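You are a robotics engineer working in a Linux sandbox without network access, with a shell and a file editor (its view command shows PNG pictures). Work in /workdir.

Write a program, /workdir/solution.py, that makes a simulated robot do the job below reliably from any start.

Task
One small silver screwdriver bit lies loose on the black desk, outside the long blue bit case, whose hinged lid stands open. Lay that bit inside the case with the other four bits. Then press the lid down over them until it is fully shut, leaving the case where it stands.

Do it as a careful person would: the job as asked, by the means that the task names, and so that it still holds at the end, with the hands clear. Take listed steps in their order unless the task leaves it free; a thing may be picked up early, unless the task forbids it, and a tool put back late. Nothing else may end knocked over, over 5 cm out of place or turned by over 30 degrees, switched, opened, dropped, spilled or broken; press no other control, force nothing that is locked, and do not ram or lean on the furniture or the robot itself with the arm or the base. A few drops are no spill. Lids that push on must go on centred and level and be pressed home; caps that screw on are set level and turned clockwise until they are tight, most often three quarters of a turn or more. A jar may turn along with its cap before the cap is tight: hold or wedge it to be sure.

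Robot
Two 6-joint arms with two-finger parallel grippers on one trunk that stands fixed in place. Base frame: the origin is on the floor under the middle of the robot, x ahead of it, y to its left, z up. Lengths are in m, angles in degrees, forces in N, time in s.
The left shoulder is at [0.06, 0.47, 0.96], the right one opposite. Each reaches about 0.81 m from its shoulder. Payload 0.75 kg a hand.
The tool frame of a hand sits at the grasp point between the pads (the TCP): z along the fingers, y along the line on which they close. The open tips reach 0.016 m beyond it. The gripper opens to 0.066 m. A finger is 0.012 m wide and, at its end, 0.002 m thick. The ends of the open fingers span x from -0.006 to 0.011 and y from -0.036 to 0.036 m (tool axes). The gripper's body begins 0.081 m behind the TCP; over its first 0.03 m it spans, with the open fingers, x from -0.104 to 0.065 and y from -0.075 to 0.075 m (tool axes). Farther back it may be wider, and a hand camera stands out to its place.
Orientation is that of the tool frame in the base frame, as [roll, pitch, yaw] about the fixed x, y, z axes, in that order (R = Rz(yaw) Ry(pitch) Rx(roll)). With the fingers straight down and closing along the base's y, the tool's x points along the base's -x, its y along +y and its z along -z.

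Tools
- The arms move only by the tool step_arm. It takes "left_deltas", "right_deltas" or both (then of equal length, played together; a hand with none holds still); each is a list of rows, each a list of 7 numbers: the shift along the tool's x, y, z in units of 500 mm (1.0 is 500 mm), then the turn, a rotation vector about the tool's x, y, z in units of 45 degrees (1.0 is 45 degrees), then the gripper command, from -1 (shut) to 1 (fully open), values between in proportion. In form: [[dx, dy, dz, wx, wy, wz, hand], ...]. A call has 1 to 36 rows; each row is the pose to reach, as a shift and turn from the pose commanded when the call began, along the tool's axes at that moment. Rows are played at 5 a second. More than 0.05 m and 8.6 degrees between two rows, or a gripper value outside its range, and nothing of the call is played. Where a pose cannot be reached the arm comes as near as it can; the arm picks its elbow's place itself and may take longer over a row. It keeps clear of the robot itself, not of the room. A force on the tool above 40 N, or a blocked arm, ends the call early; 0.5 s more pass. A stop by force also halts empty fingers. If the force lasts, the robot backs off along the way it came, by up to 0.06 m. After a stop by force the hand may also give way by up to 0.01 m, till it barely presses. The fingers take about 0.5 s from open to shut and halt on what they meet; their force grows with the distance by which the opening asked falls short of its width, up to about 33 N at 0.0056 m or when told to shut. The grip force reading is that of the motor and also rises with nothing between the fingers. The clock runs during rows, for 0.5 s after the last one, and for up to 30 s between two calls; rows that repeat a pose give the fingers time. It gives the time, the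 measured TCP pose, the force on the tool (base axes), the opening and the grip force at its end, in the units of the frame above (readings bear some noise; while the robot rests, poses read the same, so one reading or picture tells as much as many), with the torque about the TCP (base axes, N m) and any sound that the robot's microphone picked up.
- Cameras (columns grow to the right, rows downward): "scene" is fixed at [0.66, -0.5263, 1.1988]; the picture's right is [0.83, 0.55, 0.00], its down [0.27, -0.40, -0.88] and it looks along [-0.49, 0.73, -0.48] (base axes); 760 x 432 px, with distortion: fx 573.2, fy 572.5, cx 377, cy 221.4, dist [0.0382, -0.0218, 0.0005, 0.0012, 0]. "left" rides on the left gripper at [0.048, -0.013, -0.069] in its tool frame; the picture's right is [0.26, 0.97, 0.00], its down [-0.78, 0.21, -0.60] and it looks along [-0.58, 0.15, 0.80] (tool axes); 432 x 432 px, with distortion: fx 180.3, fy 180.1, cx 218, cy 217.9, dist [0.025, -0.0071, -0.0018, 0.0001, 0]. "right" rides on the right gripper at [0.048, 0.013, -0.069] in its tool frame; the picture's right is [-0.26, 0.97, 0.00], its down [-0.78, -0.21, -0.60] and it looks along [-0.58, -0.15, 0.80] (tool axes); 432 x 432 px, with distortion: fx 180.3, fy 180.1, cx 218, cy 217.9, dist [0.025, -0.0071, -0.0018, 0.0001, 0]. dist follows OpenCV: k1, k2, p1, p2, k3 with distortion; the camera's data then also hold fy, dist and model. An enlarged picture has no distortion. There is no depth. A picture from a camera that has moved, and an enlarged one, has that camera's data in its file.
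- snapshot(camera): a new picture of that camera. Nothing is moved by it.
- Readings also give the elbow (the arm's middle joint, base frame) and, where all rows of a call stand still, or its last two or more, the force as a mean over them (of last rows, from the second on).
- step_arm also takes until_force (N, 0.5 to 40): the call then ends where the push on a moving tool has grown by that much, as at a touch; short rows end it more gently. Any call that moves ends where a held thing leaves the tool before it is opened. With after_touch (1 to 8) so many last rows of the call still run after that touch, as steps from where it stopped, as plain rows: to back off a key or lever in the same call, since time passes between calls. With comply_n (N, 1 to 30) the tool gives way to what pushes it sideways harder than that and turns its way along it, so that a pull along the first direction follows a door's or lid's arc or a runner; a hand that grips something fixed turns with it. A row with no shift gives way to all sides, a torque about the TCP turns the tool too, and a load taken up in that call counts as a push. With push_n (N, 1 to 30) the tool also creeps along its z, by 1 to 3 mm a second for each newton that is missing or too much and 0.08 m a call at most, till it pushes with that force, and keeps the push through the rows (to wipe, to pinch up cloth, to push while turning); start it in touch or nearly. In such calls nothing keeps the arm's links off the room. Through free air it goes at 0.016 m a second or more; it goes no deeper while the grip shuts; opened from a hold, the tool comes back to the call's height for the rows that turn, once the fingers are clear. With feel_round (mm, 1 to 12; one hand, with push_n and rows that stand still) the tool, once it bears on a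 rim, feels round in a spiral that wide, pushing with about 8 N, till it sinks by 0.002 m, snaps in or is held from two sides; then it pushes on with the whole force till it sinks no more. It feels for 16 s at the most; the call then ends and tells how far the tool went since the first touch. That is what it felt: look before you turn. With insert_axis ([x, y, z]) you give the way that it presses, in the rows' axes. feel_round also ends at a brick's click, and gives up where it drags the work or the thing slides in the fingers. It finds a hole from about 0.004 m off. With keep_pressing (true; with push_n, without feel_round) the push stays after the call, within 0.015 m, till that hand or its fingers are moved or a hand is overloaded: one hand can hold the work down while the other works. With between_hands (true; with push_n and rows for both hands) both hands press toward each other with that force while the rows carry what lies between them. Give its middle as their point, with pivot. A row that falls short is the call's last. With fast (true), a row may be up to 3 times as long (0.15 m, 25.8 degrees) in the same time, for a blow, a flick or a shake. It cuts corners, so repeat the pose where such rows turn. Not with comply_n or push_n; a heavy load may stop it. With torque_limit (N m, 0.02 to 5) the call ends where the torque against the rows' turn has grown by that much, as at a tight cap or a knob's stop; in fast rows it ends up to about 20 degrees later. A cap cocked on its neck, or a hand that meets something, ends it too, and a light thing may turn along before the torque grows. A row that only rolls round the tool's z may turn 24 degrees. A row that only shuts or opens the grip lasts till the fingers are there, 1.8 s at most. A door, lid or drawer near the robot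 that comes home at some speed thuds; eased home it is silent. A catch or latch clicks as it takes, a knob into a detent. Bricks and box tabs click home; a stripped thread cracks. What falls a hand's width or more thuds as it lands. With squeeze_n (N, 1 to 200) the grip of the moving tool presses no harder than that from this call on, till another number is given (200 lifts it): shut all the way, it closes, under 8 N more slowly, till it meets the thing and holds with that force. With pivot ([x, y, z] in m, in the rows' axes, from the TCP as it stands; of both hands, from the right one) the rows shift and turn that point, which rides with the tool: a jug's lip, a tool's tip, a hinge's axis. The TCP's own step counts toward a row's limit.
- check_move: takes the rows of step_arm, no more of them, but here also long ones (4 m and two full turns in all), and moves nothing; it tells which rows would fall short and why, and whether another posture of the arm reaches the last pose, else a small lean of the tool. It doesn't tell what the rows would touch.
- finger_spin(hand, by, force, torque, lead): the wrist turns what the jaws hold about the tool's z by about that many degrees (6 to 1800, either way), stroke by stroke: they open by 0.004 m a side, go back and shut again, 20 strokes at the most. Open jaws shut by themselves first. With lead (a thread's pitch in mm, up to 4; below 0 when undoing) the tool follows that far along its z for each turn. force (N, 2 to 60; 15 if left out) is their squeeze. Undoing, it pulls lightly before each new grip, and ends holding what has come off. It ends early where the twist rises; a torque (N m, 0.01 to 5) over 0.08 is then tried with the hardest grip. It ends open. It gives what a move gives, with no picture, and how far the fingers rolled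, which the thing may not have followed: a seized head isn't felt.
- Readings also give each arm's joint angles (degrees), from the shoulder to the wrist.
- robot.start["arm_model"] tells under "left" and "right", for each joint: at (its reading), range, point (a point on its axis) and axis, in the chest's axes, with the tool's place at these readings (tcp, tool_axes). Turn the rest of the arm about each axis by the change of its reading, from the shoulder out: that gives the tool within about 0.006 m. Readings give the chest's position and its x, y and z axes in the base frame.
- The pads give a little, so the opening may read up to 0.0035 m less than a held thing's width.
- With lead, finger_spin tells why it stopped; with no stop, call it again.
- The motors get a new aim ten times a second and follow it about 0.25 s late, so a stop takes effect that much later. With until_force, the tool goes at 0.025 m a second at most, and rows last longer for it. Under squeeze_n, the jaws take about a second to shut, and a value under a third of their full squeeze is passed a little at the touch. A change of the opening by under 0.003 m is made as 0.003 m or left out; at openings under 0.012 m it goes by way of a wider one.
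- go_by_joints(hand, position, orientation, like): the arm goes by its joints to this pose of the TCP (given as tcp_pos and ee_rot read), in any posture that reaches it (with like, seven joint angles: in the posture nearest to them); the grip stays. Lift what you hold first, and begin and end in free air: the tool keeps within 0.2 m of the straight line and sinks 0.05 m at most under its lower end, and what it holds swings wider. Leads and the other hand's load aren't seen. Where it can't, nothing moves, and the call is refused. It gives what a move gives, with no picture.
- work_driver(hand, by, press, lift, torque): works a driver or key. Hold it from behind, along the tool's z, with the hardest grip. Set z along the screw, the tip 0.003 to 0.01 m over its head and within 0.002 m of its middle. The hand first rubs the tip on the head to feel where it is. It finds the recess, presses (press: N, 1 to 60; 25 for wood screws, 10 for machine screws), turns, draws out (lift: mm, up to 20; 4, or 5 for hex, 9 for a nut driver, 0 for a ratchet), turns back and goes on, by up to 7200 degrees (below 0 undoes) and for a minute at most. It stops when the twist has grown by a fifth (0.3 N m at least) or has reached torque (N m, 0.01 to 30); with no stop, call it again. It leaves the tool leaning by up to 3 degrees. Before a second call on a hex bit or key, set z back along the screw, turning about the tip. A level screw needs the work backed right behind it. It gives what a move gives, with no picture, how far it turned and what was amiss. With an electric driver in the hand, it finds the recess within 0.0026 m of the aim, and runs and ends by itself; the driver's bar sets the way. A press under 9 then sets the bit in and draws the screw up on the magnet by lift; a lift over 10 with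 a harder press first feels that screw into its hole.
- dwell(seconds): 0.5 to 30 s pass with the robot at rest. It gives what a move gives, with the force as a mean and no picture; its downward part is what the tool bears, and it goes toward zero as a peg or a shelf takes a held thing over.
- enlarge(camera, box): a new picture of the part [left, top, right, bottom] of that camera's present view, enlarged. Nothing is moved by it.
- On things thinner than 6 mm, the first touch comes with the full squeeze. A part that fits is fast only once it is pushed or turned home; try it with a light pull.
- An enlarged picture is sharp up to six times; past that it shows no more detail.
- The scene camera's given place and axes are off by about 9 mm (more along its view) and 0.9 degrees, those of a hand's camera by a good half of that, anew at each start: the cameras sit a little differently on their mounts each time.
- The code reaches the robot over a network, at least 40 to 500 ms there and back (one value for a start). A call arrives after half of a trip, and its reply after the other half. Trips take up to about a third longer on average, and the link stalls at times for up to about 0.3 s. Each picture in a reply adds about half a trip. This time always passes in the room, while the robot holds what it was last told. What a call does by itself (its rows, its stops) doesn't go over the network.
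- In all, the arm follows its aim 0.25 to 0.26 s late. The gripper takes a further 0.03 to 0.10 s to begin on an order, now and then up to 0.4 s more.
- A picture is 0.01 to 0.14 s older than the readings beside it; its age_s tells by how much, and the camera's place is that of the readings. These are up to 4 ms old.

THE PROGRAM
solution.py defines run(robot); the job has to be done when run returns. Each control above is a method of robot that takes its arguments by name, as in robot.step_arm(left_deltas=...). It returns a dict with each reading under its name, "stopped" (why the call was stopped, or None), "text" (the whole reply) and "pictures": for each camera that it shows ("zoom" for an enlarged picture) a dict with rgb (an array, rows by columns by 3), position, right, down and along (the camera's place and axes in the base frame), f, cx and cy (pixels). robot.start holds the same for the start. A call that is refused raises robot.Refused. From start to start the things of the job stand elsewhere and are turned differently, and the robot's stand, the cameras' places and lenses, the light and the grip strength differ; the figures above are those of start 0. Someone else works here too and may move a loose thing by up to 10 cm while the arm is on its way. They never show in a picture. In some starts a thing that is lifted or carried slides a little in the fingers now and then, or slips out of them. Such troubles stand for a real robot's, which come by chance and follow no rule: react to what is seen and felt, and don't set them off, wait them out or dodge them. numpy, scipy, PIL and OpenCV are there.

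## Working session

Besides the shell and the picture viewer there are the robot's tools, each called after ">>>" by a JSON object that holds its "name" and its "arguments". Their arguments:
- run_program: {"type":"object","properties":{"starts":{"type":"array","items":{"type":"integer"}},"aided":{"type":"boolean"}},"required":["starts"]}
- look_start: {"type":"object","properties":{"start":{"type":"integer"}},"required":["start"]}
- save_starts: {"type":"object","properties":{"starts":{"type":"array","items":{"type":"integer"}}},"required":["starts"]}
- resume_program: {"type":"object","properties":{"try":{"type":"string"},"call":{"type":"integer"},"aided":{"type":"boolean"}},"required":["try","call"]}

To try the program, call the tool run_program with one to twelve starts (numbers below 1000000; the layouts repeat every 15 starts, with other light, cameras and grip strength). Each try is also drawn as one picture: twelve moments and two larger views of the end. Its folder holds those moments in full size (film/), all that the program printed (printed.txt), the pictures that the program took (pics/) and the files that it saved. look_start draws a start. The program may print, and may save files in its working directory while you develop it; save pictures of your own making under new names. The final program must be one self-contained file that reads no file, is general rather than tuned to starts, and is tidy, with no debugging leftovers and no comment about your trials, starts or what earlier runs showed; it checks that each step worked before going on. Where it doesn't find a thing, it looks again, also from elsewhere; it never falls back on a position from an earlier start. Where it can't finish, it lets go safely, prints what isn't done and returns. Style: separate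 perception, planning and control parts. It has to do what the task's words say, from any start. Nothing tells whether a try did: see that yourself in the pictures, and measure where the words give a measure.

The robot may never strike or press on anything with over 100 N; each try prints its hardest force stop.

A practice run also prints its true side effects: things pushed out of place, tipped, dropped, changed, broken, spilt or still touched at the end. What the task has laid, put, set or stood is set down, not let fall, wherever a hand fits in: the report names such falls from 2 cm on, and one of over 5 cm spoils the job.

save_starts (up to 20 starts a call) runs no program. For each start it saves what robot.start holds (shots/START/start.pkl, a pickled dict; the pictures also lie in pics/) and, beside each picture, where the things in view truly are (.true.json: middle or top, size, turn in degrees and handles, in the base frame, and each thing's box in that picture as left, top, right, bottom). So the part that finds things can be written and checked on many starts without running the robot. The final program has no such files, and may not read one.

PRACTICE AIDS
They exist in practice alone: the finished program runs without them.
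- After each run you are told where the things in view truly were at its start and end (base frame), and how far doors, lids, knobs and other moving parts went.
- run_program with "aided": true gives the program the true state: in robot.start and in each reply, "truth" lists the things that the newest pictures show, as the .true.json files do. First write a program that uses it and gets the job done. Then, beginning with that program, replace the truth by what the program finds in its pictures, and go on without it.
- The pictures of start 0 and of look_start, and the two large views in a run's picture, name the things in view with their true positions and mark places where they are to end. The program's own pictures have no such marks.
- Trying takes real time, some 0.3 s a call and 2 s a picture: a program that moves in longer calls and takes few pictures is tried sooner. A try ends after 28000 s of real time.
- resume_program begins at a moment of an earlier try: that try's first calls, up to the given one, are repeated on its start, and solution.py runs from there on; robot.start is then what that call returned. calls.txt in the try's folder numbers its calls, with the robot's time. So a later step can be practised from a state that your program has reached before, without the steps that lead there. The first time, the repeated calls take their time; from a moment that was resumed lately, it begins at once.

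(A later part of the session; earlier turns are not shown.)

```bash
cd /workdir && ls && wc -l src/*.py && cat src/p2_bit.py
```

```text
dev
m0.png
m1.png
mk.sh
mkf.sh
pics
runs
shots
solution.py
src
src_008
src_011
src_022
src_031
start0
summ.py
  268 src/p0_head.py
  356 src/p1_see.py
  140 src/p2_bit.py
  214 src/p3_plan.py
  245 src/p4_arm.py
  374 src/p5_job.py
 1597 total


def desk_view(picture, case, grid):
    """Log brightness above the bare desk's at the points of a grid.

    It is 0 behind the case, and NaN where the picture has no good view of the points.
    """
    pixels = picture.project(grid)
    rays = unit(grid - picture.eye)
    seen = ((picture.sample(picture.hidden, pixels, 1.0) == 0) & (rays[..., 2] < -0.5)
            & (rays @ picture.axes[:, 2] > 0.3))
    covered = picture.sample(picture.grown(picture.cover(case.corners()), 0.008), pixels) > 0
    cell = np.linalg.norm(grid[0, 1] - grid[0, 0])
    blur = max(0.4, 0.4 * cell * picture.focal[0] / (picture.eye[2] - case.desk))
    level = np.log(picture.sample(cv2.GaussianBlur(picture.grey, (0, 0), blur), pixels) + 8)
    if (seen & ~covered).any():
        level -= np.percentile(level[seen & ~covered], 30)
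    return np.where(seen, level * ~covered, np.nan).astype(np.float32)


class DeskMap:
    """Where the pictures show anything else than the bare, dark desk.

    Dark things beyond the desk's front edge look like the desk, so it is trusted only as far
    towards the robot as the case and the loose bit stand on it.
    """
    CELL = 0.004

    def __init__(self, pictures, case, bit_place):
        grid = level_grid(DESK_MIDDLE + UP * case.desk, DESK_HALF, self.CELL)
        darkest = np.fmin.reduce([desk_view(picture, case, grid) for picture in pictures])
        taken = np.where(np.isnan(darkest), 0.2, darkest > 0.5)
        taken[grid[..., 0] < min(case.corners()[0, :, 0].min(), bit_place[0]) - 0.03] = 1
        self.origin, self.taken = grid[0, 0, :2], cv2.blur(taken, (7, 7))

    def clutter(self, points):
        """From 0 over the bare desk to 1 over other things or beyond its edge."""
        return Picture.sample(self.taken, (points[..., :2] - self.origin) / self.CELL, 1.0)


def tray_contents(picture, case):
    """For each thing in the tray its cells, in the case's frame; None without a full view."""
    inside = TRAY[:2] / 2 - WALL - 0.0015
    grid = level_grid(case.centre + UP * (WALL + 0.004), inside, 0.001, case.yaw)
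    pixels = picture.project(grid)
    screened = picture.hidden | picture.cover(case.corners()[1:])
    if picture.sample(screened, pixels, 1.0).mean() > 0.06:
        return None
    floor, rim = (picture.cover([case.world((2 * CORNERS - 1) * [*inside, 0] + UP * height)])
                  for height in (WALL, TRAY[2]))
    grey = picture.sample(cv2.GaussianBlur(picture.grey, (0, 0), 0.7), pixels) + 8
    oddness = 0
    for layer, scale in ((np.log(grey), 0.45), (picture.sample(picture.blue, pixels) / grey, 0.3)):
        oddness += abs(layer - ndimage.median_filter(layer, (41, 1), mode="mirror")) / scale
    odd = (oddness > 1) & (picture.sample(floor & rim, pixels) == 1)
    labels, count = ndimage.label(ndimage.binary_dilation(odd, iterations=2))
    things = [case.local(grid[odd & (labels == label)]) for label in range(1, count + 1)]
    return [cells for cells in things if len(cells) >= 25 and np.ptp(cells[:, 0]) < 0.032]


class BitFinder:
    """Finds a loose bit by its top facet: an even bar, brighter than all that lies around it."""
    REACH = 0.025
    # Rectangles in the bit's frame, in millimetres: from, to along it and from, to across it.
    FACET = [(-7.6, 7.6, -1.4, 1.4)]
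    AROUND = ([(start, start + 9, side, side + 3) for start in (-9, 0, 9) for side in (-7.5, 4.5)]
              + [(-12.3, -9.8, -1.7, 1.7), (20, 23, -1.7, 1.7)])

    @classmethod
    def candidates(cls, picture, case):
        """(contrast, bit) for all that looks like a loose bit in the picture, roughly placed."""
        yaws = DEG * np.arange(0, 360, 15)
        centres, contrast, _ = cls._match(picture, case, DESK_MIDDLE, DESK_HALF, 0.00125, yaws)
        best, best_yaw = contrast.max(0), yaws[contrast.argmax(0)]
        peaks = np.argwhere((best == ndimage.maximum_filter(best, 17)) & (best > 0.22))
        return [(best[row, column], Bit(centres[row, column], best_yaw[row, column]))
                for row, column in peaks if cls._on_bare_desk(picture, case, centres[row, column])]

    @classmethod
    def measure(cls, picture, case, near, radius):
        """The bit that lies within the radius, exactly placed, or None."""
        yaws, half = DEG * np.arange(0, 360, 5), (radius + cls.REACH,) * 2
        centres, contrast, uneven = cls._match(picture, case, near, half, 0.0005, yaws)
        contrast = np.where(uneven < 0.28, contrast, 0)     # highlights fade along their length
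        likely = contrast > max(0.33, 0.4 * contrast.max())
        if not likely.any():
            return None
        score = np.where(likely, contrast - 4 * uneven, -np.inf)
        index, row, column = np.unravel_index(score.argmax(), score.shape)
        centre, yaw = centres[row, column], yaws[index]
        if not cls._on_bare_desk(picture, case, centre):
            return None
        ahead, behind = (cls._point_shows(picture, centre, yaw + turn) for turn in (0, np.pi))
        return Bit(centre, yaw + np.pi * (behind > ahead), min(1.0, abs(ahead - behind) / 0.2))

    @classmethod
    def _match(cls, picture, case, middle, half, cell, yaws):
        """The places tried, and for each yaw and place the facet's contrast and unevenness."""
        grid = level_grid(middle * FLAT + UP * (case.desk + BIT_HEIGHT), half, cell)
        view = desk_view(picture, case, grid)
        dim, bright = (np.nan_to_num(view, nan=level) for level in (-1.0, 1.0))
        contrast, uneven = [], []
        for yaw in yaws:
            around = cls._means(bright, cell, yaw, cls.AROUND)
            facet, square = (cls._means(dim ** power, cell, yaw, cls.FACET)[0] for power in (1, 2))
            uneven.append(np.sqrt(np.maximum(square - facet ** 2, 0)))
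            glare = np.maximum(around.mean(0) - 0.4, 0)
            contrast.append(facet - uneven[-1] - around.max(0) - glare)
        margin = round(cls.REACH / cell)
        return grid[margin:-margin, margin:-margin], np.array(contrast), np.array(uneven)

    @classmethod
    def _means(cls, image, cell, yaw, rectangles):
        """For a bit at each cell, turned by yaw: the image's mean over each rectangle."""
        grid = 1000 * level_grid(0 * UP, (cls.REACH,) * 2, cell, -yaw)
        means = []
        for rectangle in rectangles:
            low, high = np.reshape(rectangle, (2, 2)).T
            inside = np.minimum(grid[..., :2] - low, high - grid[..., :2]) / (1000 * cell)
            kernel = np.clip(inside + 0.5, 0, 1).prod(-1).astype(np.float32)
            means.append(cv2.matchTemplate(image, kernel / kernel.sum(), cv2.TM_CCORR))
        return np.array(means)

    @staticmethod
    def _on_bare_desk(picture, case, centre):
        """Whether the surroundings are smooth and not blue, unlike keys or the case's inside."""
        grid = level_grid(centre, (0.022, 0.022), 0.001)
        rough = np.hypot(*np.gradient(cv2.GaussianBlur(desk_view(picture, case, grid), (0, 0), 1)))
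        blueness = picture.sample(picture.blue / (picture.grey + 8), picture.project(grid))
        rough = rough[~np.isnan(rough)]
        return len(rough) > 100 and np.median(rough) < 0.06 and np.median(blueness) < 0.3

    @staticmethod
    def _point_shows(picture, centre, yaw):
        """How far the place of the point's outer half differs from the desk on both sides."""
        strip = level_grid(centre + 0.0145 * heading(yaw), (0.001, 0.006), 0.0005, yaw)
        pixels = picture.project(strip)
        grey = picture.sample(picture.grey, pixels) + 8
        return sum(np.minimum(abs(layer[9:-9] - (layer[:3] + layer[-3:]).mean(0) / 2), 0.4).mean()
                   for layer in (np.log(grey), 1.5 * picture.sample(picture.blue, pixels) / grey))
```

```bash
cd /workdir && cat src/p5_job.py
```

```text
class Job:
    """The steps of the job, each checked by sight or by touch before the next."""
    SWITCH_COST = 3     # how much better the other arm must suit a step to take it over
    RELAY_COST = 10     # how much must be gained by passing the bit on by way of the desk

    def __init__(self, robot):
        self.robot = robot
        self.arms = [Arm(robot, side) for side in ("left", "right")]
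        self.arm = None
        self.pictures = []      # by the working arm, since it last found the case
        self.contents = []      # what lay in the tray before the bit was fetched
        self.grasp = None       # the latest one that was tried
        self.last_seen = None   # where the loose bit was last seen or held
        self.misses = []        # where the fingers shut on no bit
        self.relay = False      # whether this arm only brings the bit within the other's reach
        self.fell_in = False    # whether the bit left the fingers above the tray
        self.laid = None        # where in the tray the bit was let go

    @property
    def case(self):
        return self.arm.tracker.case

    @property
    def other_arm(self):
        return next(arm for arm in self.arms if arm is not self.arm)

    # ---- Looking at the case ---------------------------------------------------------

    def photograph(self, target, distance, twist=0.0):
        yaw = self.arm.kinematics.homeward(target) + twist
        self.arm.travel(self.arm.planner.view(target, distance, yaw)[1])
        return self.arm.snapshot()

    def observe(self, picture):
        """Take in a picture; True if the case shows in it, where it was or in a new place."""
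        tracker = self.arm.tracker
        self.pictures.append(picture)
        seen = tracker.follow(picture) or tracker.search([picture])
        if not seen and tracker.misses(picture):
            self.lose_case()
        tracker.place(picture)
        return seen

    def lose_case(self):
        self.arm.tracker.known = False
        raise Setback("the case is no longer where it was")

    def case_stays(self):
        """Take a picture, which has to show the case; True if that has kept its place."""
        before = self.case
        if not self.observe(self.arm.snapshot()):
            self.lose_case()
        return np.linalg.norm(self.case.corners() - before.corners(), axis=-1).max() < 0.012

    def find_case(self, guess):
        """Look at the guess, then all over the desk; survey what is blue from three sides."""
        tracker = self.arm.tracker
        tracker.known = False
        places = [np.array([x, y, self.case.desk]) for x in (0.38, 0.52) for y in (-0.16, 0, 0.12)]
        places = [guess] + sorted(places, key=lambda place: np.linalg.norm(place - guess))
        for twist, place in itertools.product((0, 30 * DEG), places):
            pictures = [self.photograph(place, 0.3, twist)]
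            for spot in blue_spots(pictures[0], self.case.desk)[:1]:
                if np.linalg.norm(spot - place) > 0.07:
                    pictures = [self.photograph(spot, 0.3, twist)]
                for turn in (60 * DEG, -60 * DEG):
                    pictures.append(self.photograph(spot, 0.22, twist + turn))
                if tracker.search(pictures):
                    self.pictures = pictures
                    return
        raise Setback("the case was not found")

    def regain_case(self):
        if not self.arm.tracker.known:
            self.find_case(self.case.centre)

    def take_up(self, arm, guess):
        """Give the work to this arm, unless it is hemmed in, and calibrate on the case."""
        self.arm = arm
        self.other_arm.make_room()
        if not arm.works_free():
            self.arm = self.other_arm
        self.arm.tracker.lose(guess)
        self.arm.come_in()
        self.regain_case()

    def hand_over(self, cost_for):
        """Give the work to the other arm if it suits the next step much better."""
        better = cost_for(self.other_arm) + self.SWITCH_COST < cost_for(self.arm)
        if better:
            self.take_up(self.other_arm, self.case.centre)
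        return better

    def tray_views(self):
        """What lies in the tray, as seen from one side after another."""
        views = (0.19, 0, 0), (0.22, 0.6, 0.15), (0.22, -0.6, 0.3), (0.28, 0, 0)
        for distance, twist, forward in views:
            case = self.case
            facing = np.cos(case.yaw - self.arm.kinematics.homeward(case.centre)) > 0
            yaw = case.yaw + twist + (0 if facing else np.pi)
            lean = (forward + (0 if facing else 8 * DEG)) * heading(case.yaw)
            self.arm.travel(self.arm.planner.view(case.centre, distance, yaw, lean=lean)[1])
            self.case_stays()
            contents = tray_contents(self.pictures[-1], self.case)
            if contents is not None:
                yield contents

    def bit_is_in(self):
        """Whether the tray shows a new thing where the bit was let go, or twice in one place."""
        old = np.array([cells[:, 1].mean() for cells in self.contents])
        expected = [] if self.laid is None else [self.laid[1]]
        for contents in itertools.islice(self.tray_views(), 3):
            places = [cells[:, 1].mean() for cells in contents]
            new = [place for place in places if np.all(abs(old - place) > 0.008)]
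            if any(abs(place - other) < 0.012 for place in new for other in expected):
                return True
            if len(contents) > OTHER_BITS:
                expected += new
        return False

    # ---- Looking for the bit ---------------------------------------------------------

    def desk_map(self):
        for picture in self.pictures:
            self.arm.tracker.place(picture)
        bit_place = self.case.centre if self.last_seen is None else self.last_seen
        return DeskMap(self.pictures, self.case, bit_place)

    def plan_grasp(self, bit, viewed=None, arm=None):
        contents = None if self.relay else self.contents
        return (arm or self.arm).planner.pick(self.case, bit, contents, self.desk_map(), viewed)

    def needs_relay(self, bit):
        """Whether it is much easier for one arm to fetch the bit and the other to lay it in."""
        case, desk_map, planners = self.case, self.desk_map(), [arm.planner for arm in self.arms]
        direct = min(planner.pick(case, bit, self.contents, desk_map)[0] for planner in planners)
        for first, second in itertools.permutations(planners):
            fetch, grasp = first.pick(case, bit, None, desk_map)
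            if fetch + self.RELAY_COST < direct:
                stop = first.stopover(case, grasp, desk_map, second)[0]
                lay = second.places(case, self.contents, bit, bit.yaw)[0].min()
                if fetch + stop + lay < min(direct - self.RELAY_COST, HOPELESS):
                    return True
        return False

    def desk_views(self):
        """Batches of pictures: those at hand, then of widening rings round the likeliest place."""
        centre = self.last_seen
        if centre is None:
            centre = self.case.centre
            yield self.pictures[-6:]
        rings = (0, 1, 0), (0.12, 4, 0), (0.22, 6, 0), (0, 1, 1), (0.12, 4, -1)
        for radius, count, twist in rings:
            for yaw in np.pi + np.arange(count) * 2 * np.pi / count:
                target = np.clip((centre + radius * heading(yaw))[:2], *SEARCH_AREA)
                self.observe(self.photograph(np.r_[target, self.case.desk], 0.24, twist))
                yield self.pictures[-1:]

    def find_bit(self):
        """The first bit-like thing in the desk's views that a close look confirms, or None."""
        doubts = list(self.misses)
        for pictures in self.desk_views():
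            hints = []
            for picture in pictures:
                self.arm.tracker.place(picture)
                hints += BitFinder.candidates(picture, self.case)
            for _, hint in sorted(hints, key=lambda hint: -hint[0])[:4]:
                if sum(np.linalg.norm((hint.centre - spot) * FLAT) < 0.015 for spot in doubts) < 2:
                    bit = self.inspect(hint)
                    if bit:
                        return bit
                    doubts += [hint.centre] * 2
        self.last_seen, self.misses = None, []
        return None

    def inspect(self, bit, yaw=None):
        """Look from close by, turned as for the grasp; the bit, once two sightings agree."""
        target, sightings = bit.centre * FLAT + UP * self.case.desk, [bit]
        yaw = self.plan_grasp(bit)[1].pose.yaw if yaw is None else yaw
        for turn, ahead in ((0, 16 * DEG), (30 * DEG, 2 * DEG), (-30 * DEG, -6 * DEG)):
            cost, pose = self.arm.planner.view(target, 0.18, yaw + turn, ahead)
            if cost > HOPELESS:
                continue
            self.arm.travel(pose)
            self.observe(self.arm.snapshot())
            close_up = self.arm.close_up(self.pictures[-1], target, 0.055)
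            found = BitFinder.measure(close_up, self.case, target, 0.022)
            if found:
                if any(found.agrees(other) for other in sightings):
                    self.last_seen = found.centre
                    return found
                sightings.append(found)
        return None

    def choose_grasp(self, bit, may_relay):
        """The arm for the bit, and a grasp in about the pose from which it was last measured."""
        if bit is None:
            raise Setback("no loose bit was found")
        self.relay = may_relay and self.needs_relay(bit)
        if self.hand_over(lambda arm: self.plan_grasp(bit, arm=arm)[0]):
            bit = self.inspect(bit)
        for _ in range(3):
            if bit is None:
                raise Setback("the bit is no longer where it was")
            cost, grasp = self.plan_grasp(bit, self.arm.pose.yaw)
            if cost > HOPELESS:
                raise Setback("the bit lies where the fingers cannot take it")
            if np.cos(grasp.pose.yaw - self.arm.pose.yaw) > 0.4:
                break
            bit = self.inspect(bit, grasp.pose.yaw)
        return grasp

    # ---- Acting ----------------------------------------------------------------------

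    def pick_up(self, grasp):
        arm, self.grasp, self.laid, self.fell_in = self.arm, grasp, None, False
        arm.travel(grasp.pose.at_height(self.case.desk + SAFE))
        arm.set_gap(grasp.gap)
        arm.settle(grasp.pose.moved(UP * 0.019))
        arm.touch_down(0.035)
        if abs(arm.pose.axes[2, 1]) * (grasp.gap - RELEASE_GAP) > 0.0015:
            arm.relax()
            arm.set_gap(RELEASE_GAP)
            arm.touch_down(0.015)
        if not arm.grip():
            self.misses.append(grasp.bit.centre)
            arm.set_gap(grasp.gap)
            raise Setback("the fingers did not close on the bit's shank")

    def check_hold(self):
        if not self.arm.holds_bit:
            raise Setback("the bit has slipped out of the fingers")

    def bring_above(self, pose):
        _, route = self.arm.planner.route(self.case, self.arm.pose, pose, self.desk_map())
        self.arm.move(*route, speed=0.07)
        self.check_hold()

    def carry(self):
        """Bring the held bit over a gap in the tray; the pose in which to set it down."""
        arm = self.arm
        arm.rise(LOW)
        self.check_hold()
        self.observe(arm.snapshot())
        for _ in range(3):
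            cost, place = arm.planner.place(self.case, self.contents, self.grasp)
            if cost > HOPELESS:
                raise Setback("the tray is out of reach")
            self.bring_above(place)
            if self.case_stays():
                return arm.planner.place(self.case, self.contents, self.grasp)[1]
        raise Setback("the case does not stay in one place")

    def set_down(self, place):
        """Lower the bit to the tray's floor, stepping aside if it meets the rim, and let it go."""
        arm = self.arm
        for shift in (0, 0.005, -0.005):
            arm.settle(place.moved(UP * 0.015 + shift * heading(self.case.yaw)))
            self.check_hold()
            arm.touch_down(0.024)
            arm.tracker.expect(self.case.lid)
            if arm.clearance < WALL + 0.0045:
                self.laid = self.case.local(arm.pose.tip)
                arm.release()
                return
            arm.rise(LOW)
        self.put_on_desk(self.grasp.pose)
        raise Setback("the bit does not come down to the tray's floor")

    def put_on_desk(self, pose):
        arm = self.arm
        arm.rise(LOW)
        self.check_hold()
        self.bring_above(pose)
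        arm.touch_down(LOW + 0.015)
        arm.release()
        self.last_seen = arm.pose.tip

    def pass_on(self):
        """Lay the held bit where the other arm reaches it well, if need be, and take it up anew."""
        cost, pose = self.arm.planner.stopover(self.case, self.grasp, self.desk_map(),
                                               self.other_arm.planner)
        if cost < HOPELESS:
            self.put_on_desk(pose)
            self.arm.withdraw()
            self.pick_up(self.choose_grasp(self.find_bit(), may_relay=False))

    def begin(self):
        spots = [spot for data in self.robot.start["pictures"].values()
                 for spot in blue_spots(Picture(data), DESK_HEIGHT)[:1]]
        guess = np.median(spots, axis=0) if spots else DESK_MIDDLE + UP * DESK_HEIGHT
        nearer = min(self.arms, key=lambda arm: np.linalg.norm(arm.kinematics.shoulder - guess))
        self.take_up(nearer, guess)
        for contents in self.tray_views():
            self.contents = max(self.contents, contents, key=len)
            if len(contents) >= OTHER_BITS:
                break

    def stow_bit(self):
        if not self.arm.holds_bit:
            if len(self.arm.load):
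                self.last_seen = self.arm.pose.at_height(self.case.desk).tip
                self.fell_in = self.case.distances(self.last_seen)[0] < 0.01
            self.arm.withdraw()
            self.regain_case()
            if self.grasp and self.bit_is_in():
                return
            bit = self.find_bit()
            if bit is None and self.fell_in:
                print("The bit slipped above the tray and is not on the desk: taken to lie inside.")
                return
            self.pick_up(self.choose_grasp(bit, may_relay=True))
        self.regain_case()
        if self.relay:
            self.pass_on()
        self.set_down(self.carry())
        self.arm.withdraw()
        if not self.bit_is_in():
            raise Setback("the bit does not show in the tray")

    def shut_lid(self):
        self.arm.withdraw()
        self.regain_case()
        self.hand_over(lambda arm: arm.planner.lid_push(self.case)[0])
        arm = self.arm
        cost, poses = arm.planner.lid_push(self.case)
        if cost > HOPELESS:
            raise Setback("the lid is out of reach")
        arm.travel(poses[0].at_height(self.case.desk + SAFE))
        if not self.case_stays():
            raise Setback("the case does not stay in one place")
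        poses = arm.planner.lid_push(self.case)[1]
        arm.set_gap(0)
        arm.settle(poses[0])
        arm.tracker.expect(0.0)
        arm.move(*poses[1:], speed=0.03, free=False)
        arm.touch_down(0.02, overrun=0.013)
        ajar = arm.clearance - HINGE[2] - LID[2]
        arm.rise(SAFE)
        arm.set_gap(FULL_GAP)
        if not self.observe(self.photograph(self.case.centre, 0.2)):
            self.find_case(self.case.centre)
        if ajar > 0.004 or self.case.lid > 7 * DEG:
            raise Setback("the lid is not fully shut")

    def let_go(self):
        """Set down what the hand holds, and lift it clear."""
        if self.arm.holds_bit:
            self.put_on_desk(self.grasp.pose)
        self.arm.withdraw()

    def attempt(self, step, tries):
        """Run a step until it works; the last setback if it never does."""
        for _ in range(tries):
            try:
                return step()
            except (Setback, self.robot.Refused) as error:
                setback = error
        return setback


def run(robot):
    job = Job(robot)
    nothing = "the bit is not in the case and the lid is not shut"
    for step, tries, undone in ((job.begin, 3, nothing), (job.stow_bit, 9, nothing),
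                                (job.shut_lid, 5, "the lid is not shut")):
        setback = job.attempt(step, tries)
        if setback:
            job.attempt(job.let_go, 3)
            print(f"Not done: {undone} ({setback}).")
            return
    print("Done: the bit lies in the case and the lid is shut.")
```

```bash
cd /workdir && cat src/p0_head.py src/p1_see.py
```

```text
"""Lay the loose screwdriver bit into the blue bit case and press the lid shut.

The file has four parts: geometry, perception, planning and control.  Lengths are in
metres and angles in radians.  The case, whose shape is known, also serves as the target
on which each arm's joint readings and hand camera are calibrated while it works.
"""
import itertools
from dataclasses import dataclass, replace

import cv2
import numpy as np
from scipy import ndimage
from scipy.spatial.transform import Rotation

# ======================================================================================
# Geometry
# ======================================================================================

UP = np.array([0.0, 0.0, 1.0])
FLAT = np.array([1.0, 1.0, 0.0])
DEG = np.pi / 180

DESK_HEIGHT = 0.74                      # first guess; pictures and touch refine it
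DESK_MIDDLE = np.array([0.43, -0.07, 0.0])  # of the stretch of desk that the arms can work on
DESK_HALF = (0.23, 0.31)
TRAY = np.array([0.051, 0.190, 0.0115])  # outside: across, along, up
LID = np.array([0.052, 0.192, 0.0043])
HINGE = np.array([-0.0245, 0.0, 0.011])
OPEN_LID = 95 * DEG                     # first guess
WALL = 0.003                            # thickness of the tray's walls and floor

OTHER_BITS = 4
SHANK = 0.0170                          # length of a bit's hexagonal part
POINT = 0.0085                          # length of its tapered part
BIT_HEIGHT = 0.0063

TIP = np.array([0.0025, 0.0, 0.016])    # middle of the fingers' ends, in the tool frame
FULL_GAP = 0.066

CORNERS = np.array(list(itertools.product((0.0, 1.0), repeat=3)))


def rot(vector):
    return Rotation.from_rotvec(vector).as_matrix()


def rotvec(matrix):
    return Rotation.from_matrix(matrix).as_rotvec()


def unit(vector):
    return vector / np.linalg.norm(vector, axis=-1, keepdims=True)


def heading(yaw):
    return np.stack([np.cos(yaw), np.sin(yaw), np.zeros_like(yaw)], -1)


def bearing(vector):
    return np.arctan2(vector[..., 1], vector[..., 0])


def wrap(angle):
    return (angle + np.pi) % (2 * np.pi) - np.pi


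def attitude(yaw, lean):
    """Tool axes for fingers down and the tool's x towards yaw, then leant over.

    lean is a level vector towards where the wrist goes, as long as the angle.
    """
    x = heading(yaw)
    down = np.broadcast_to(-UP, x.shape)
    return rot(np.cross(UP, lean)) @ np.stack([x, np.cross(down, x), down], -1)


def yaw_and_lean(axes):
    """The inverse of attitude."""
    turn = np.cross(UP, -axes[:, 2])
    sine = np.linalg.norm(turn)
    turn = turn * np.arcsin(min(sine, 1.0)) / max(sine, 1e-9)
    return bearing(rot(-turn) @ axes[:, 0]), np.cross(turn, UP)


def combinations(*choices):
    return [values.ravel() for values in np.meshgrid(*choices, indexing="ij")]


def level_grid(centre, half, cell, yaw=0.0):
    """A rectangle of points on a level plane; its columns run along yaw."""
    x, y = (np.arange(-round(size / cell), round(size / cell) + 1) * cell for size in half)
    return centre + x[None, :, None] * heading(yaw) + y[:, None, None] * heading(yaw + np.pi / 2)


def finger_points(gap, levels):
    """Points on the four edges of each wedge-shaped finger: (finger, level, 4, 3)."""
    return np.array([[[TIP + [across * (0.0055 + 0.35 * up), side * (gap / 2 + thick), -up]
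                       for across in (-1, 1) for thick in (0, 0.002 + 0.49 * up)]
                      for up in levels] for side in (-1, 1)])


BODY = np.vstack([level_grid(np.array(centre), half, 0.012).reshape(-1, 3) for centre, half in (
    ([0.0, 0.0, -0.081], (0.024, 0.072)),       # the bar that the fingers run on
    ([0.05, 0.0, -0.066], (0.012, 0.024)),      # the cameras on either side of it
    ([-0.08, 0.0, -0.083], (0.024, 0.024)))])


@dataclass(frozen=True)
class Pose:
    """One pose of a hand, or many: the fingertips' place, and yaw and lean as in attitude."""
    tip: np.ndarray
    yaw: np.ndarray
    lean: np.ndarray

    @classmethod
    def tilted(cls, tip, yaw, pitch, roll):
        """Poses that lean along the tool's x by pitch and across it by roll."""
        lean = pitch[:, None] * heading(yaw) + roll[:, None] * heading(yaw + np.pi / 2)
        return cls(tip + 0 * lean, yaw, lean)

    @classmethod
    def joined(cls, parts):
        return cls(np.vstack([part.tip for part in parts]), np.hstack([part.yaw for part in parts]),
                   np.vstack([part.lean for part in parts]))

    def __getitem__(self, index):
        return Pose(self.tip[index], self.yaw[index], self.lean[index])

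    @property
    def axes(self):
        return attitude(self.yaw, self.lean)

    @property
    def pitch(self):
        return (self.lean * heading(self.yaw)).sum(-1)

    def moved(self, shift):
        return replace(self, tip=self.tip + shift)

    def at_height(self, z):
        return replace(self, tip=self.tip * FLAT + UP * z)

    def carry(self, points):
        """Where these points of the tool frame lie in each pose."""
        return self.tip[..., None, :] + (points - TIP) @ np.swapaxes(self.axes, -1, -2)

    def distance(self, other):
        """The farthest that any part of the gripper's body lies from its place in another pose."""
        return np.linalg.norm(self.carry(BODY) - other.carry(BODY), axis=-1).max()


@dataclass(frozen=True)
class Case:
    """Own frame: x from the hinge to the front, y along the case, z up from the desk."""
    centre: np.ndarray
    yaw: float
    lid: float

    @property
    def axes(self):
        return rot(UP * self.yaw)

    @property
    def desk(self):
        return self.centre[2]

    def world(self, points):
        return np.asarray(points) @ self.axes.T + self.centre

    def local(self, points):
        return (points - self.centre) @ self.axes

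    @property
    def lid_axes(self):
        return self.axes @ rot([0, -self.lid, 0])

    def blocks(self):
        """Tray and lid, each as (first corner, axes, size)."""
        return [(self.world(-TRAY * FLAT / 2), self.axes, TRAY),
                (self.world(HINGE - [0, LID[1] / 2, 0]), self.lid_axes, LID)]

    def corners(self):
        return np.array([start + CORNERS * size @ axes.T for start, axes, size in self.blocks()])

    def distances(self, points):
        """From the points to the tray and to the lid; negative inside."""
        beyond = np.array([abs((points - start) @ axes - size / 2) - size / 2
                           for start, axes, size in self.blocks()])
        return np.linalg.norm(np.maximum(beyond, 0), axis=-1) + np.minimum(beyond.max(-1), 0)


@dataclass(frozen=True)
class Bit:
    """centre is the middle of the shank; yaw runs from there to the point.

    sure tells, from 0 to 1, how clearly the point was told from the butt.
    """
    centre: np.ndarray
    yaw: float
    sure: float = 0.0

    def agrees(self, other):
        """Whether two sightings may well be of the same bit at rest."""
        return (np.linalg.norm((self.centre - other.centre) * FLAT) < 0.014
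                and abs(np.cos(self.yaw - other.yaw)) > 0.85)


class Kinematics:
    """One arm's chain of joints, from the robot's own model of it."""
    LEAST_BEND = 10.5 * DEG     # in a straighter arm the joints' friction reads as a large force

    def __init__(self, start, side):
        model = start["arm_model"][side]
        chest, turn = np.array(start["chest position"]), np.array(start["chest axes"]).T
        self.joints = [i for i, axis in enumerate(model["axis"]) if np.any(axis)]
        self.home = DEG * np.array(model["at"])[self.joints]
        self.limits = DEG * np.array(model["range"])[self.joints]
        self.points = np.array(model["point"])[self.joints] @ turn.T + chest
        self.axes = unit(np.array(model["axis"])[self.joints] @ turn.T)
        self.tcp = turn @ model["tcp"] + chest
        self.tool = rot(rotvec(turn @ np.array(model["tool_axes"]).T))
        self.shoulder = self.points[1]

    def forward(self, angles):
        """TCP, tool axes and Jacobian."""
        turn, shift, axes, points = np.eye(3), np.zeros(3), [], []
        steps = rot(self.axes * (angles - self.home)[:, None])
        for axis, point, step in zip(self.axes, self.points, steps):
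            axes.append(turn @ axis)
            points.append(turn @ point + shift)
            shift = shift + turn @ (point - step @ point)
            turn = turn @ step
        tcp = turn @ self.tcp + shift
        jacobian = np.vstack([np.cross(axes, tcp - np.array(points)).T, np.transpose(axes)])
        return tcp, turn @ self.tool, jacobian

    def inverse(self, tcp, axes, near):
        angles = near.copy()
        for _ in range(40):
            at, turned, jacobian = self.forward(angles)
            miss = np.r_[tcp - at, rotvec(axes @ turned.T)]
            if np.abs(miss).max() < 1e-5:
                break
            step = jacobian.T @ np.linalg.solve(jacobian @ jacobian.T + 1e-5 * np.eye(6), miss)
            angles += step * min(1.0, 0.3 / np.abs(step).max())
        return angles

    def spare_reach(self, poses):
        """Angle by which the arm could still stretch in these poses; negative: too far."""
        elbow, wrist = self.points[2], self.points[4]
        upper, fore = np.linalg.norm(elbow - self.shoulder), np.linalg.norm(wrist - elbow)
        hand = np.linalg.norm(self.tcp - wrist)
        span = poses.carry(-hand * UP[None])[..., 0, :] - self.shoulder
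        far = np.linalg.norm(span, axis=-1)
        cosine = (upper ** 2 + far ** 2 - fore ** 2) / (2 * upper * far)
        bend = np.arccos(np.minimum(cosine, 1.0)) - np.maximum(cosine - 1, 0)
        rise, ahead = np.array([UP, np.cross(self.axes[1], UP)]) @ (elbow - self.shoulder)
        lowest = np.arctan2(rise, ahead) - (self.limits[1, 1] - self.home[1])
        return bend - np.maximum(lowest - np.arcsin(span[..., 2] / far), self.LEAST_BEND)

    def homeward(self, tip):
        return bearing(self.shoulder - tip)

    def twist(self, poses):
        """About the angle of the last joint: none where the tool's x faces the shoulder."""
        return wrap(poses.yaw - self.homeward(poses.tip))


# ======================================================================================
# Perception
# ======================================================================================

class Picture:
    """An image with its lens, and the camera's pose as far as it is known."""

    def __init__(self, data):
        self.focal = np.array([data["f"], data.get("fy", data["f"])])
        self.middle = np.array([data["cx"], data["cy"]])
        self.dist = np.array(data.get("dist", np.zeros(5)), float)
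        self.eye = np.array(data["position"], float)
        self.axes = rot(rotvec(np.column_stack([data["right"], data["down"], data["along"]])))
        rgb = np.asarray(data["rgb"], np.float32)
        self.size = np.array(rgb.shape[1::-1])
        rgb = rgb / self._colour_cast(rgb)
        self.grey = rgb.mean(2)
        self.blue = cv2.GaussianBlur(rgb[..., 2] - rgb[..., :2].mean(2), (0, 0), 0.7)
        self.is_blue = self.blue > np.maximum(8, 0.14 * self.grey)
        self.hidden = np.zeros(self.grey.shape, bool)
        self.angles = None

    @staticmethod
    def _colour_cast(rgb):
        """The tint of what is dark and nearly grey: the desk and the gripper."""
        colours = cv2.GaussianBlur(rgb, (0, 0), 1.5)[::4, ::4].reshape(-1, 3)
        level = colours.mean(1)
        plain = (level > 15) & (level < 110) & (np.ptp(colours, axis=1) < 0.35 * level)
        if plain.sum() < 50:
            return np.ones(3, np.float32)
        return np.median(colours[plain] / level[plain, None], axis=0)

    def project(self, points, pose=None):
        eye, axes = pose or (self.eye, self.axes)
        seen = (points - eye) @ axes
        depth = np.maximum(seen[..., 2], 1e-3)
        x, y = np.clip(seen[..., 0] / depth, -9, 9), np.clip(seen[..., 1] / depth, -9, 9)
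        k1, k2, p1, p2, k3 = self.dist
        r2 = np.minimum(x * x + y * y, 3.0)
        gain = 1 + r2 * (k1 + r2 * (k2 + r2 * k3))
        return self.middle + self.focal * np.stack(
            [x * gain + 2 * p1 * x * y + p2 * (r2 + 2 * x * x),
             y * gain + 2 * p2 * x * y + p1 * (r2 + 2 * y * y)], -1)

    def on_level(self, pixel, height):
        """Where the ray through a pixel comes down to this height, or None."""
        lens = np.array([[self.focal[0], 0, self.middle[0]],
                         [0, self.focal[1], self.middle[1]], [0, 0, 1]])
        flat = cv2.undistortPoints(np.array(pixel, float).reshape(1, 1, 2), lens, self.dist)
        ray = self.axes @ np.r_[flat.ravel(), 1]
        return self.eye + ray * (height - self.eye[2]) / ray[2] if ray[2] < -0.05 else None

    @staticmethod
    def sample(image, pixels, outside=0.0):
        return ndimage.map_coordinates(image.astype(np.float32), [pixels[..., 1], pixels[..., 0]],
                                       order=1, cval=outside)

    def cover(self, bodies, pose=None):
        """Mask of the convex bodies with these corner points."""
        mask = np.zeros(self.grey.shape, np.uint8)
        for body in bodies:
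            pixels = np.round(self.project(body.reshape(-1, 3), pose) * 4).astype(np.int32)
            cv2.fillConvexPoly(mask, cv2.convexHull(pixels), 1, shift=2)
        return mask > 0

    def grown(self, mask, angle):
        distance = cv2.distanceTransform((~mask).astype(np.uint8), cv2.DIST_L2, 3)
        return distance <= angle * self.focal[0]

    def hide_fingers(self, tcp, axes, gap):
        """Mask the two fingers, and the lower part of the view that their bases take up."""
        bases = TIP + [0.008, -0.15, -0.056] + CORNERS * [-0.3, 0.3, 0]
        bodies = [*finger_points(gap, np.linspace(0, 0.06, 7)), bases]
        self.hidden = self.grown(self.cover([body @ axes.T + tcp for body in bodies]), 0.06)


def blue_spots(picture, desk):
    """Places on the desk where something blue of about the case's size shows, best first."""
    mask = cv2.morphologyEx((picture.is_blue & ~picture.hidden).astype(np.uint8),
                            cv2.MORPH_OPEN, np.ones((3, 3), np.uint8))
    _, _, stats, centres = cv2.connectedComponentsWithStats(mask)
    spots = []
    for pixels, centre in zip(stats[1:, cv2.CC_STAT_AREA], centres[1:]):
        spot = picture.on_level(centre, desk + 0.02)
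        if spot is None or not (0.2 < spot[0] < 0.8 and abs(spot[1]) < 0.45):
            continue
        area = pixels * (((spot - picture.eye) @ picture.axes[:, 2]) / picture.focal[0]) ** 2
        if 0.0008 < area < 0.04:
            spots.append((area, spot * FLAT + UP * desk))
    return [spot for _, spot in sorted(spots, key=lambda item: -item[0])]


@dataclass(frozen=True)
class Fit:
    """A Tracker's estimate, how well it suits the pictures, and how much of the case they show."""
    state: np.ndarray
    cov: np.ndarray
    merit: float
    share: float


class Tracker:
    """Estimates the case's pose together with one arm's errors, picture by picture.

    The state holds the joints' offsets, the turn and shift of the camera on its mount,
    and the case.  Each picture updates it through the case's outline, as in an iterated
    Kalman filter.
    """
    JOINTS, TURN, SHIFT = slice(0, 6), slice(6, 9), slice(9, 12)
    CENTRE, YAW, LID = slice(12, 15), 15, 16
    COUNT = 17
    MOVABLE = [12, 13, 15, 16]
    LOOSE = np.array([0.05, 0.05, 30 * DEG, 8 * DEG])
    PLAY = 0.08 * DEG

    def __init__(self, kinematics, tcp, axes, picture):
        self.kinematics = kinematics
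        self.mount_shift, self.mount_axes = (picture.eye - tcp) @ axes, axes.T @ picture.axes
        self.known = False
        self.state = np.zeros(self.COUNT)
        self.state[self.CENTRE], self.state[self.LID] = UP * DESK_HEIGHT, OPEN_LID
        self.cov = np.diag(np.r_[DEG * np.array([1, 1.3, 1.5, 2.5, 2.5, 3, 0.4, 0.4, 0.4]),
                                 [0.003] * 3, 0.05, 0.05, 0.01, 1, 1] ** 2)
        along_view = 0.006 * self.mount_axes[:, 2]      # the way that a camera is most off
        self.cov[self.SHIFT, self.SHIFT] += np.outer(along_view, along_view)

    @property
    def offsets(self):
        return self.state[self.JOINTS]

    @property
    def case(self):
        return self._case(self.state)

    def _case(self, state):
        return Case(state[self.CENTRE].copy(), state[self.YAW], state[self.LID])

    def _camera(self, picture, state):
        angles = picture.angles + state[self.JOINTS]
        if len(state) > self.COUNT:
            angles = angles + state[self.COUNT:]
        tcp, axes, _ = self.kinematics.forward(angles)
        return (tcp + axes @ (self.mount_shift + state[self.SHIFT]),
                axes @ rot(state[self.TURN]) @ self.mount_axes)

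    def adopt(self, picture, near, gap):
        """Note the joint readings behind a new picture of this hand, and mask the fingers."""
        axes = picture.axes @ self.mount_axes.T
        tcp = picture.eye - axes @ self.mount_shift
        picture.angles = self.kinematics.inverse(tcp, axes, near)
        picture.hide_fingers(tcp, axes, gap)
        self.place(picture)

    def place(self, picture):
        """Give the picture the best camera pose that is known by now."""
        picture.eye, picture.axes = self._camera(picture, self.state)

    def _released(self, case):
        """State and covariance with the case at a new guess, tied to nothing seen before."""
        state, cov = self.state.copy(), self.cov.copy()
        state[self.MOVABLE] = *case.centre[:2], case.yaw, case.lid
        cov[self.MOVABLE, :] = cov[:, self.MOVABLE] = 0
        cov[self.MOVABLE, self.MOVABLE] = self.LOOSE ** 2
        return state, cov

    def lose(self, guess):
        """The case has to be found anew, probably near this place."""
        self.known, self.state[self.CENTRE][:2] = False, guess[:2]

    def expect(self, lid):
        """The hand has worked on the case: it may have shifted, and the lid stands anew."""
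        self.state[self.LID] = lid
        self.cov[self.LID, :] = self.cov[:, self.LID] = 0
        self.cov[self.MOVABLE, self.MOVABLE] += np.array([0.003, 0.003, 2 * DEG, 8 * DEG]) ** 2

    def follow(self, picture):
        """Update from a picture that shows the case about where it is expected."""
        fit = self._fit(picture, self.state, self.cov)
        if fit:
            self.state, self.cov = fit.state, fit.cov
        return fit is not None

    def misses(self, picture):
        """Whether the case is absent from where the picture ought to show it."""
        self.place(picture)
        expected = picture.cover(self.case.corners()) & ~picture.hidden
        ahead = unit(self.case.corners() - picture.eye) @ picture.axes[:, 2]
        in_view = ahead.min() > 0.2 and expected.sum() > 1500
        return in_view and picture.is_blue[expected].mean() < 0.6

    def search(self, pictures):
        """Find the case anew, as the guess that suits all the pictures best."""
        best = Fit(self.state, self.cov, 0.0, 0.0)
        lids = [self.case.lid] if self.known else [self.case.lid, OPEN_LID, 0.0, OPEN_LID / 2]
        for lid, first in itertools.product(dict.fromkeys(lids), range(len(pictures))):
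            fits = [self._fit_all(pictures[first:] + pictures[:first], guess)
                    for guess in self._guesses(pictures[first], lid)]
            best = max([best] + fits, key=lambda fit: fit.merit)
            if best.merit > 0.88:
                break
        if best.merit < 0.7 or best.share < 0.6:
            return False
        self.state, self.cov, self.known = best.state, best.cov, True
        return True

    def touch(self, angles, point, height):
        """Update from a contact: this point of the tool lay that high above the desk."""
        tcp, axes, jacobian = self.kinematics.forward(angles + self.offsets)
        lever = axes @ point
        slope = np.zeros(self.COUNT)
        slope[self.JOINTS] = jacobian[2] + np.cross(jacobian[3:].T, lever)[:, 2]
        slope[self.CENTRE] = -UP
        miss = self.case.desk + height - (tcp + lever)[2]
        gain = self.cov @ slope / (slope @ self.cov @ slope + 0.001 ** 2)
        self.state = self.state + gain * miss
        self.cov = self.cov - np.outer(gain, slope @ self.cov)

    @staticmethod
    def _best_shift(picture, mask, span):
        """The shift, of at most span pixels, that lays the mask best on what is blue."""
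        vote = np.where(picture.hidden, 0, 2 * picture.is_blue - 1).astype(np.float32)
        left, top, width, height = cv2.boundingRect(mask.astype(np.uint8))
        if not width:
            return np.zeros(2), -np.inf
        area = np.pad(vote, span)[top:top + height + 2 * span, left:left + width + 2 * span]
        shape = mask[top:top + height, left:left + width].astype(np.float32)
        _, best, _, at = cv2.minMaxLoc(cv2.matchTemplate(area, shape, cv2.TM_CCORR))
        return np.array(at, float) - span, best

    def _guesses(self, picture, lid):
        """For each blue spot, the best rough pose with the lid on either side."""
        def match(case):
            shift, score = self._best_shift(picture, picture.cover(case.corners()), 50)
            centre = picture.on_level(picture.project(case.centre) + shift, case.desk)
            return (score, replace(case, centre=centre)) if centre is not None else (-np.inf, case)

        self.place(picture)
        guesses = []
        for spot in blue_spots(picture, self.case.desk)[:2]:
            tried = [match(match(Case(spot, yaw, lid))[1]) for yaw in DEG * np.arange(0, 360, 8)]
            tried = [case for _, case in sorted(tried, key=lambda item: -item[0])]
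            turned = next(case for case in tried if np.cos(case.yaw - tried[0].yaw) < -0.7)
            guesses += [tried[0], turned]
        return [case for case in guesses if not self.known or np.cos(case.yaw - self.case.yaw) > 0]

    def _fit_all(self, pictures, guess):
        """The guess after all the pictures; one that it doesn't suit has no merit."""
        (state, cov), merit, share = self._released(guess), 0.0, 0.0
        for picture in pictures:
            fit = self._fit(picture, state, cov)
            if fit:
                state, cov = fit.state, fit.cov
                merit, share = merit + fit.merit, max(share, fit.share)
        return Fit(state, cov, merit / len(pictures), share)

    def _outline(self, picture, state):
        """Points on the case's outline: block, place in it, pixel and outward normal."""
        pose, case = self._camera(picture, state), self._case(state)
        rows = []
        for block, (start, axes, size) in enumerate(case.blocks()):
            eye = (pose[0] - start) @ axes
            for along, ends in itertools.product(range(3), itertools.product((0, 1), repeat=2)):
                others = [axis for axis in range(3) if axis != along]
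                faces = [eye[axis] > size[axis] if end else eye[axis] < 0
                         for axis, end in zip(others, ends)]
                if faces[0] == faces[1]:
                    continue
                count = max(1, int(size[along] / 0.004))
                places = np.zeros((count, 3))
                places[:, along], places[:, others] = (np.arange(count) + 0.5) / count, ends
                points = start + places * size @ axes.T
                pixels = picture.project(points, pose)
                ahead = picture.project(points + 1e-4 * axes[:, along], pose) - pixels + 1e-9
                normals = unit(ahead[:, ::-1] * [1, -1])
                inner = picture.project(start + axes @ size / 2, pose)
                normals *= np.sign(((pixels - inner) * normals).sum(1))[:, None]
                rows.append(np.column_stack([np.full(count, block), places, pixels, normals]))
        rows = np.vstack(rows)
        covered = picture.cover(case.corners(), pose)
        rows = rows[picture.sample(covered, rows[:, 4:6] + 2.5 * rows[:, 6:]) < 0.1]
        return rows[:, 0].astype(int), rows[:, 1:4], rows[:, 4:6], rows[:, 6:]

    @staticmethod
    def _edges(picture, pixels, normals, span):
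        """Along each normal: where the blue ends, whether it does, and whether that is in view."""
        steps = np.arange(-span - 2, span + 2.1, 0.5)
        line = pixels[:, None] + steps[:, None] * normals[:, None]
        blue, grey = picture.sample(picture.blue, line), 0.35 * picture.sample(picture.grey, line)
        hidden = picture.sample(picture.hidden, line, 1.0) > 0
        blue_drop, grey_drop = blue[:, :-8] - blue[:, 8:], grey[:, :-8] - grey[:, 8:]
        strength = (blue_drop + np.minimum(abs(grey_drop), 1.5 * np.maximum(blue_drop, 0))
                    - np.maximum(blue[:, 8:] - 4, 0))
        strength[hidden[:, :-8] | hidden[:, 8:]] = 0
        best = strength.argmax(1)[:, None]
        profile = sum(layer * np.take_along_axis(drop, best, 1)
                      for layer, drop in ((blue, blue_drop), (grey, grey_drop)))
        window = best + np.arange(7)
        slope = np.take_along_axis(profile[:, :-2] - profile[:, 2:], window, 1)
        weight = np.maximum(slope - 0.4 * slope.max(1, keepdims=True), 0) + 1e-9
        in_view = ~hidden[:, 2 * span:2 * span + 9].any(1)
        found = in_view & (strength.max(1) > 6)
        return (weight * steps[window + 1]).sum(1) / weight.sum(1), found, in_view

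    def _fit(self, picture, prior, cov):
        """The estimate that lays the outline on the picture's edges, or None if none does."""
        prior = np.r_[prior, np.zeros(6)]
        full = np.diag(np.full(len(prior), self.PLAY ** 2))
        full[:self.COUNT, :self.COUNT] = cov
        stiffness = np.linalg.inv(full)

        def pixels_at(state, block, places):
            on_both = [start + places * size @ axes.T
                       for start, axes, size in self._case(state).blocks()]
            return picture.project(np.choose(block[:, None], on_both), self._camera(picture, state))

        def linearised(state, block, places):
            pixels = pixels_at(state, block, places)
            return pixels, np.stack([(pixels_at(state + nudge, block, places) - pixels) / 1e-5
                                     for nudge in 1e-5 * np.eye(len(state))], -1)

        def solve(state, slopes, misses, weights):
            info = stiffness + slopes.T * weights @ slopes
            pull = slopes.T @ (weights * misses) + stiffness @ (prior - state)
            return state + np.linalg.solve(info, pull), info

        _, slopes = linearised(prior, np.zeros(1, int), np.full((1, 3), 0.5))
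        slopes = slopes[0]
        doubt = np.sqrt(np.trace(slopes @ full @ slopes.T))
        mask = picture.cover(self._case(prior).corners(), self._camera(picture, prior))
        shift, _ = self._best_shift(picture, mask, int(min(3 * doubt, 40)) + 1)
        state, info = solve(prior, slopes, shift, np.full(2, 1 / 3.0 ** 2))
        for span in (12, 9, 6, 4, 3, 2, 2):
            block, places, pixels, normals = self._outline(picture, state)
            misses, found, in_view = self._edges(picture, pixels, normals, span)
            if found.sum() < 25:
                return None
            _, slopes = linearised(state, block[found], places[found])
            slopes = np.einsum("nk,nkj->nj", normals[found], slopes)
            misses, scale = misses[found], 0.3 * span
            left, begun = misses, state
            for _ in range(4):
                weights = 1 / (1 + (left / scale) ** 2) / (0.5 + scale) ** 2
                state, info = solve(begun, slopes, misses, weights)
                left = misses - slopes @ (state - begun)
        snug = np.exp(-0.5 * (left / 0.9) ** 2).sum() / in_view.sum()
        fit = Fit(state[:self.COUNT], np.linalg.inv(info)[:self.COUNT, :self.COUNT],
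                  snug * self._overlap(picture, state), in_view.mean())
        surprise = (state - prior) @ stiffness @ (state - prior)
        return fit if fit.merit > 0.6 and fit.share > 0.2 and surprise < 45 else None

    def _overlap(self, picture, state):
        """The share of the blue patch under the model that the model accounts for."""
        mask = picture.cover(self._case(state).corners(), self._camera(picture, state))
        labels, _ = ndimage.label(picture.is_blue & ~picture.hidden)
        patch = np.isin(labels, np.unique(labels[mask])) & (labels > 0)
        return (patch & picture.grown(mask, 0.015)).sum() / max(patch.sum(), 1)
```

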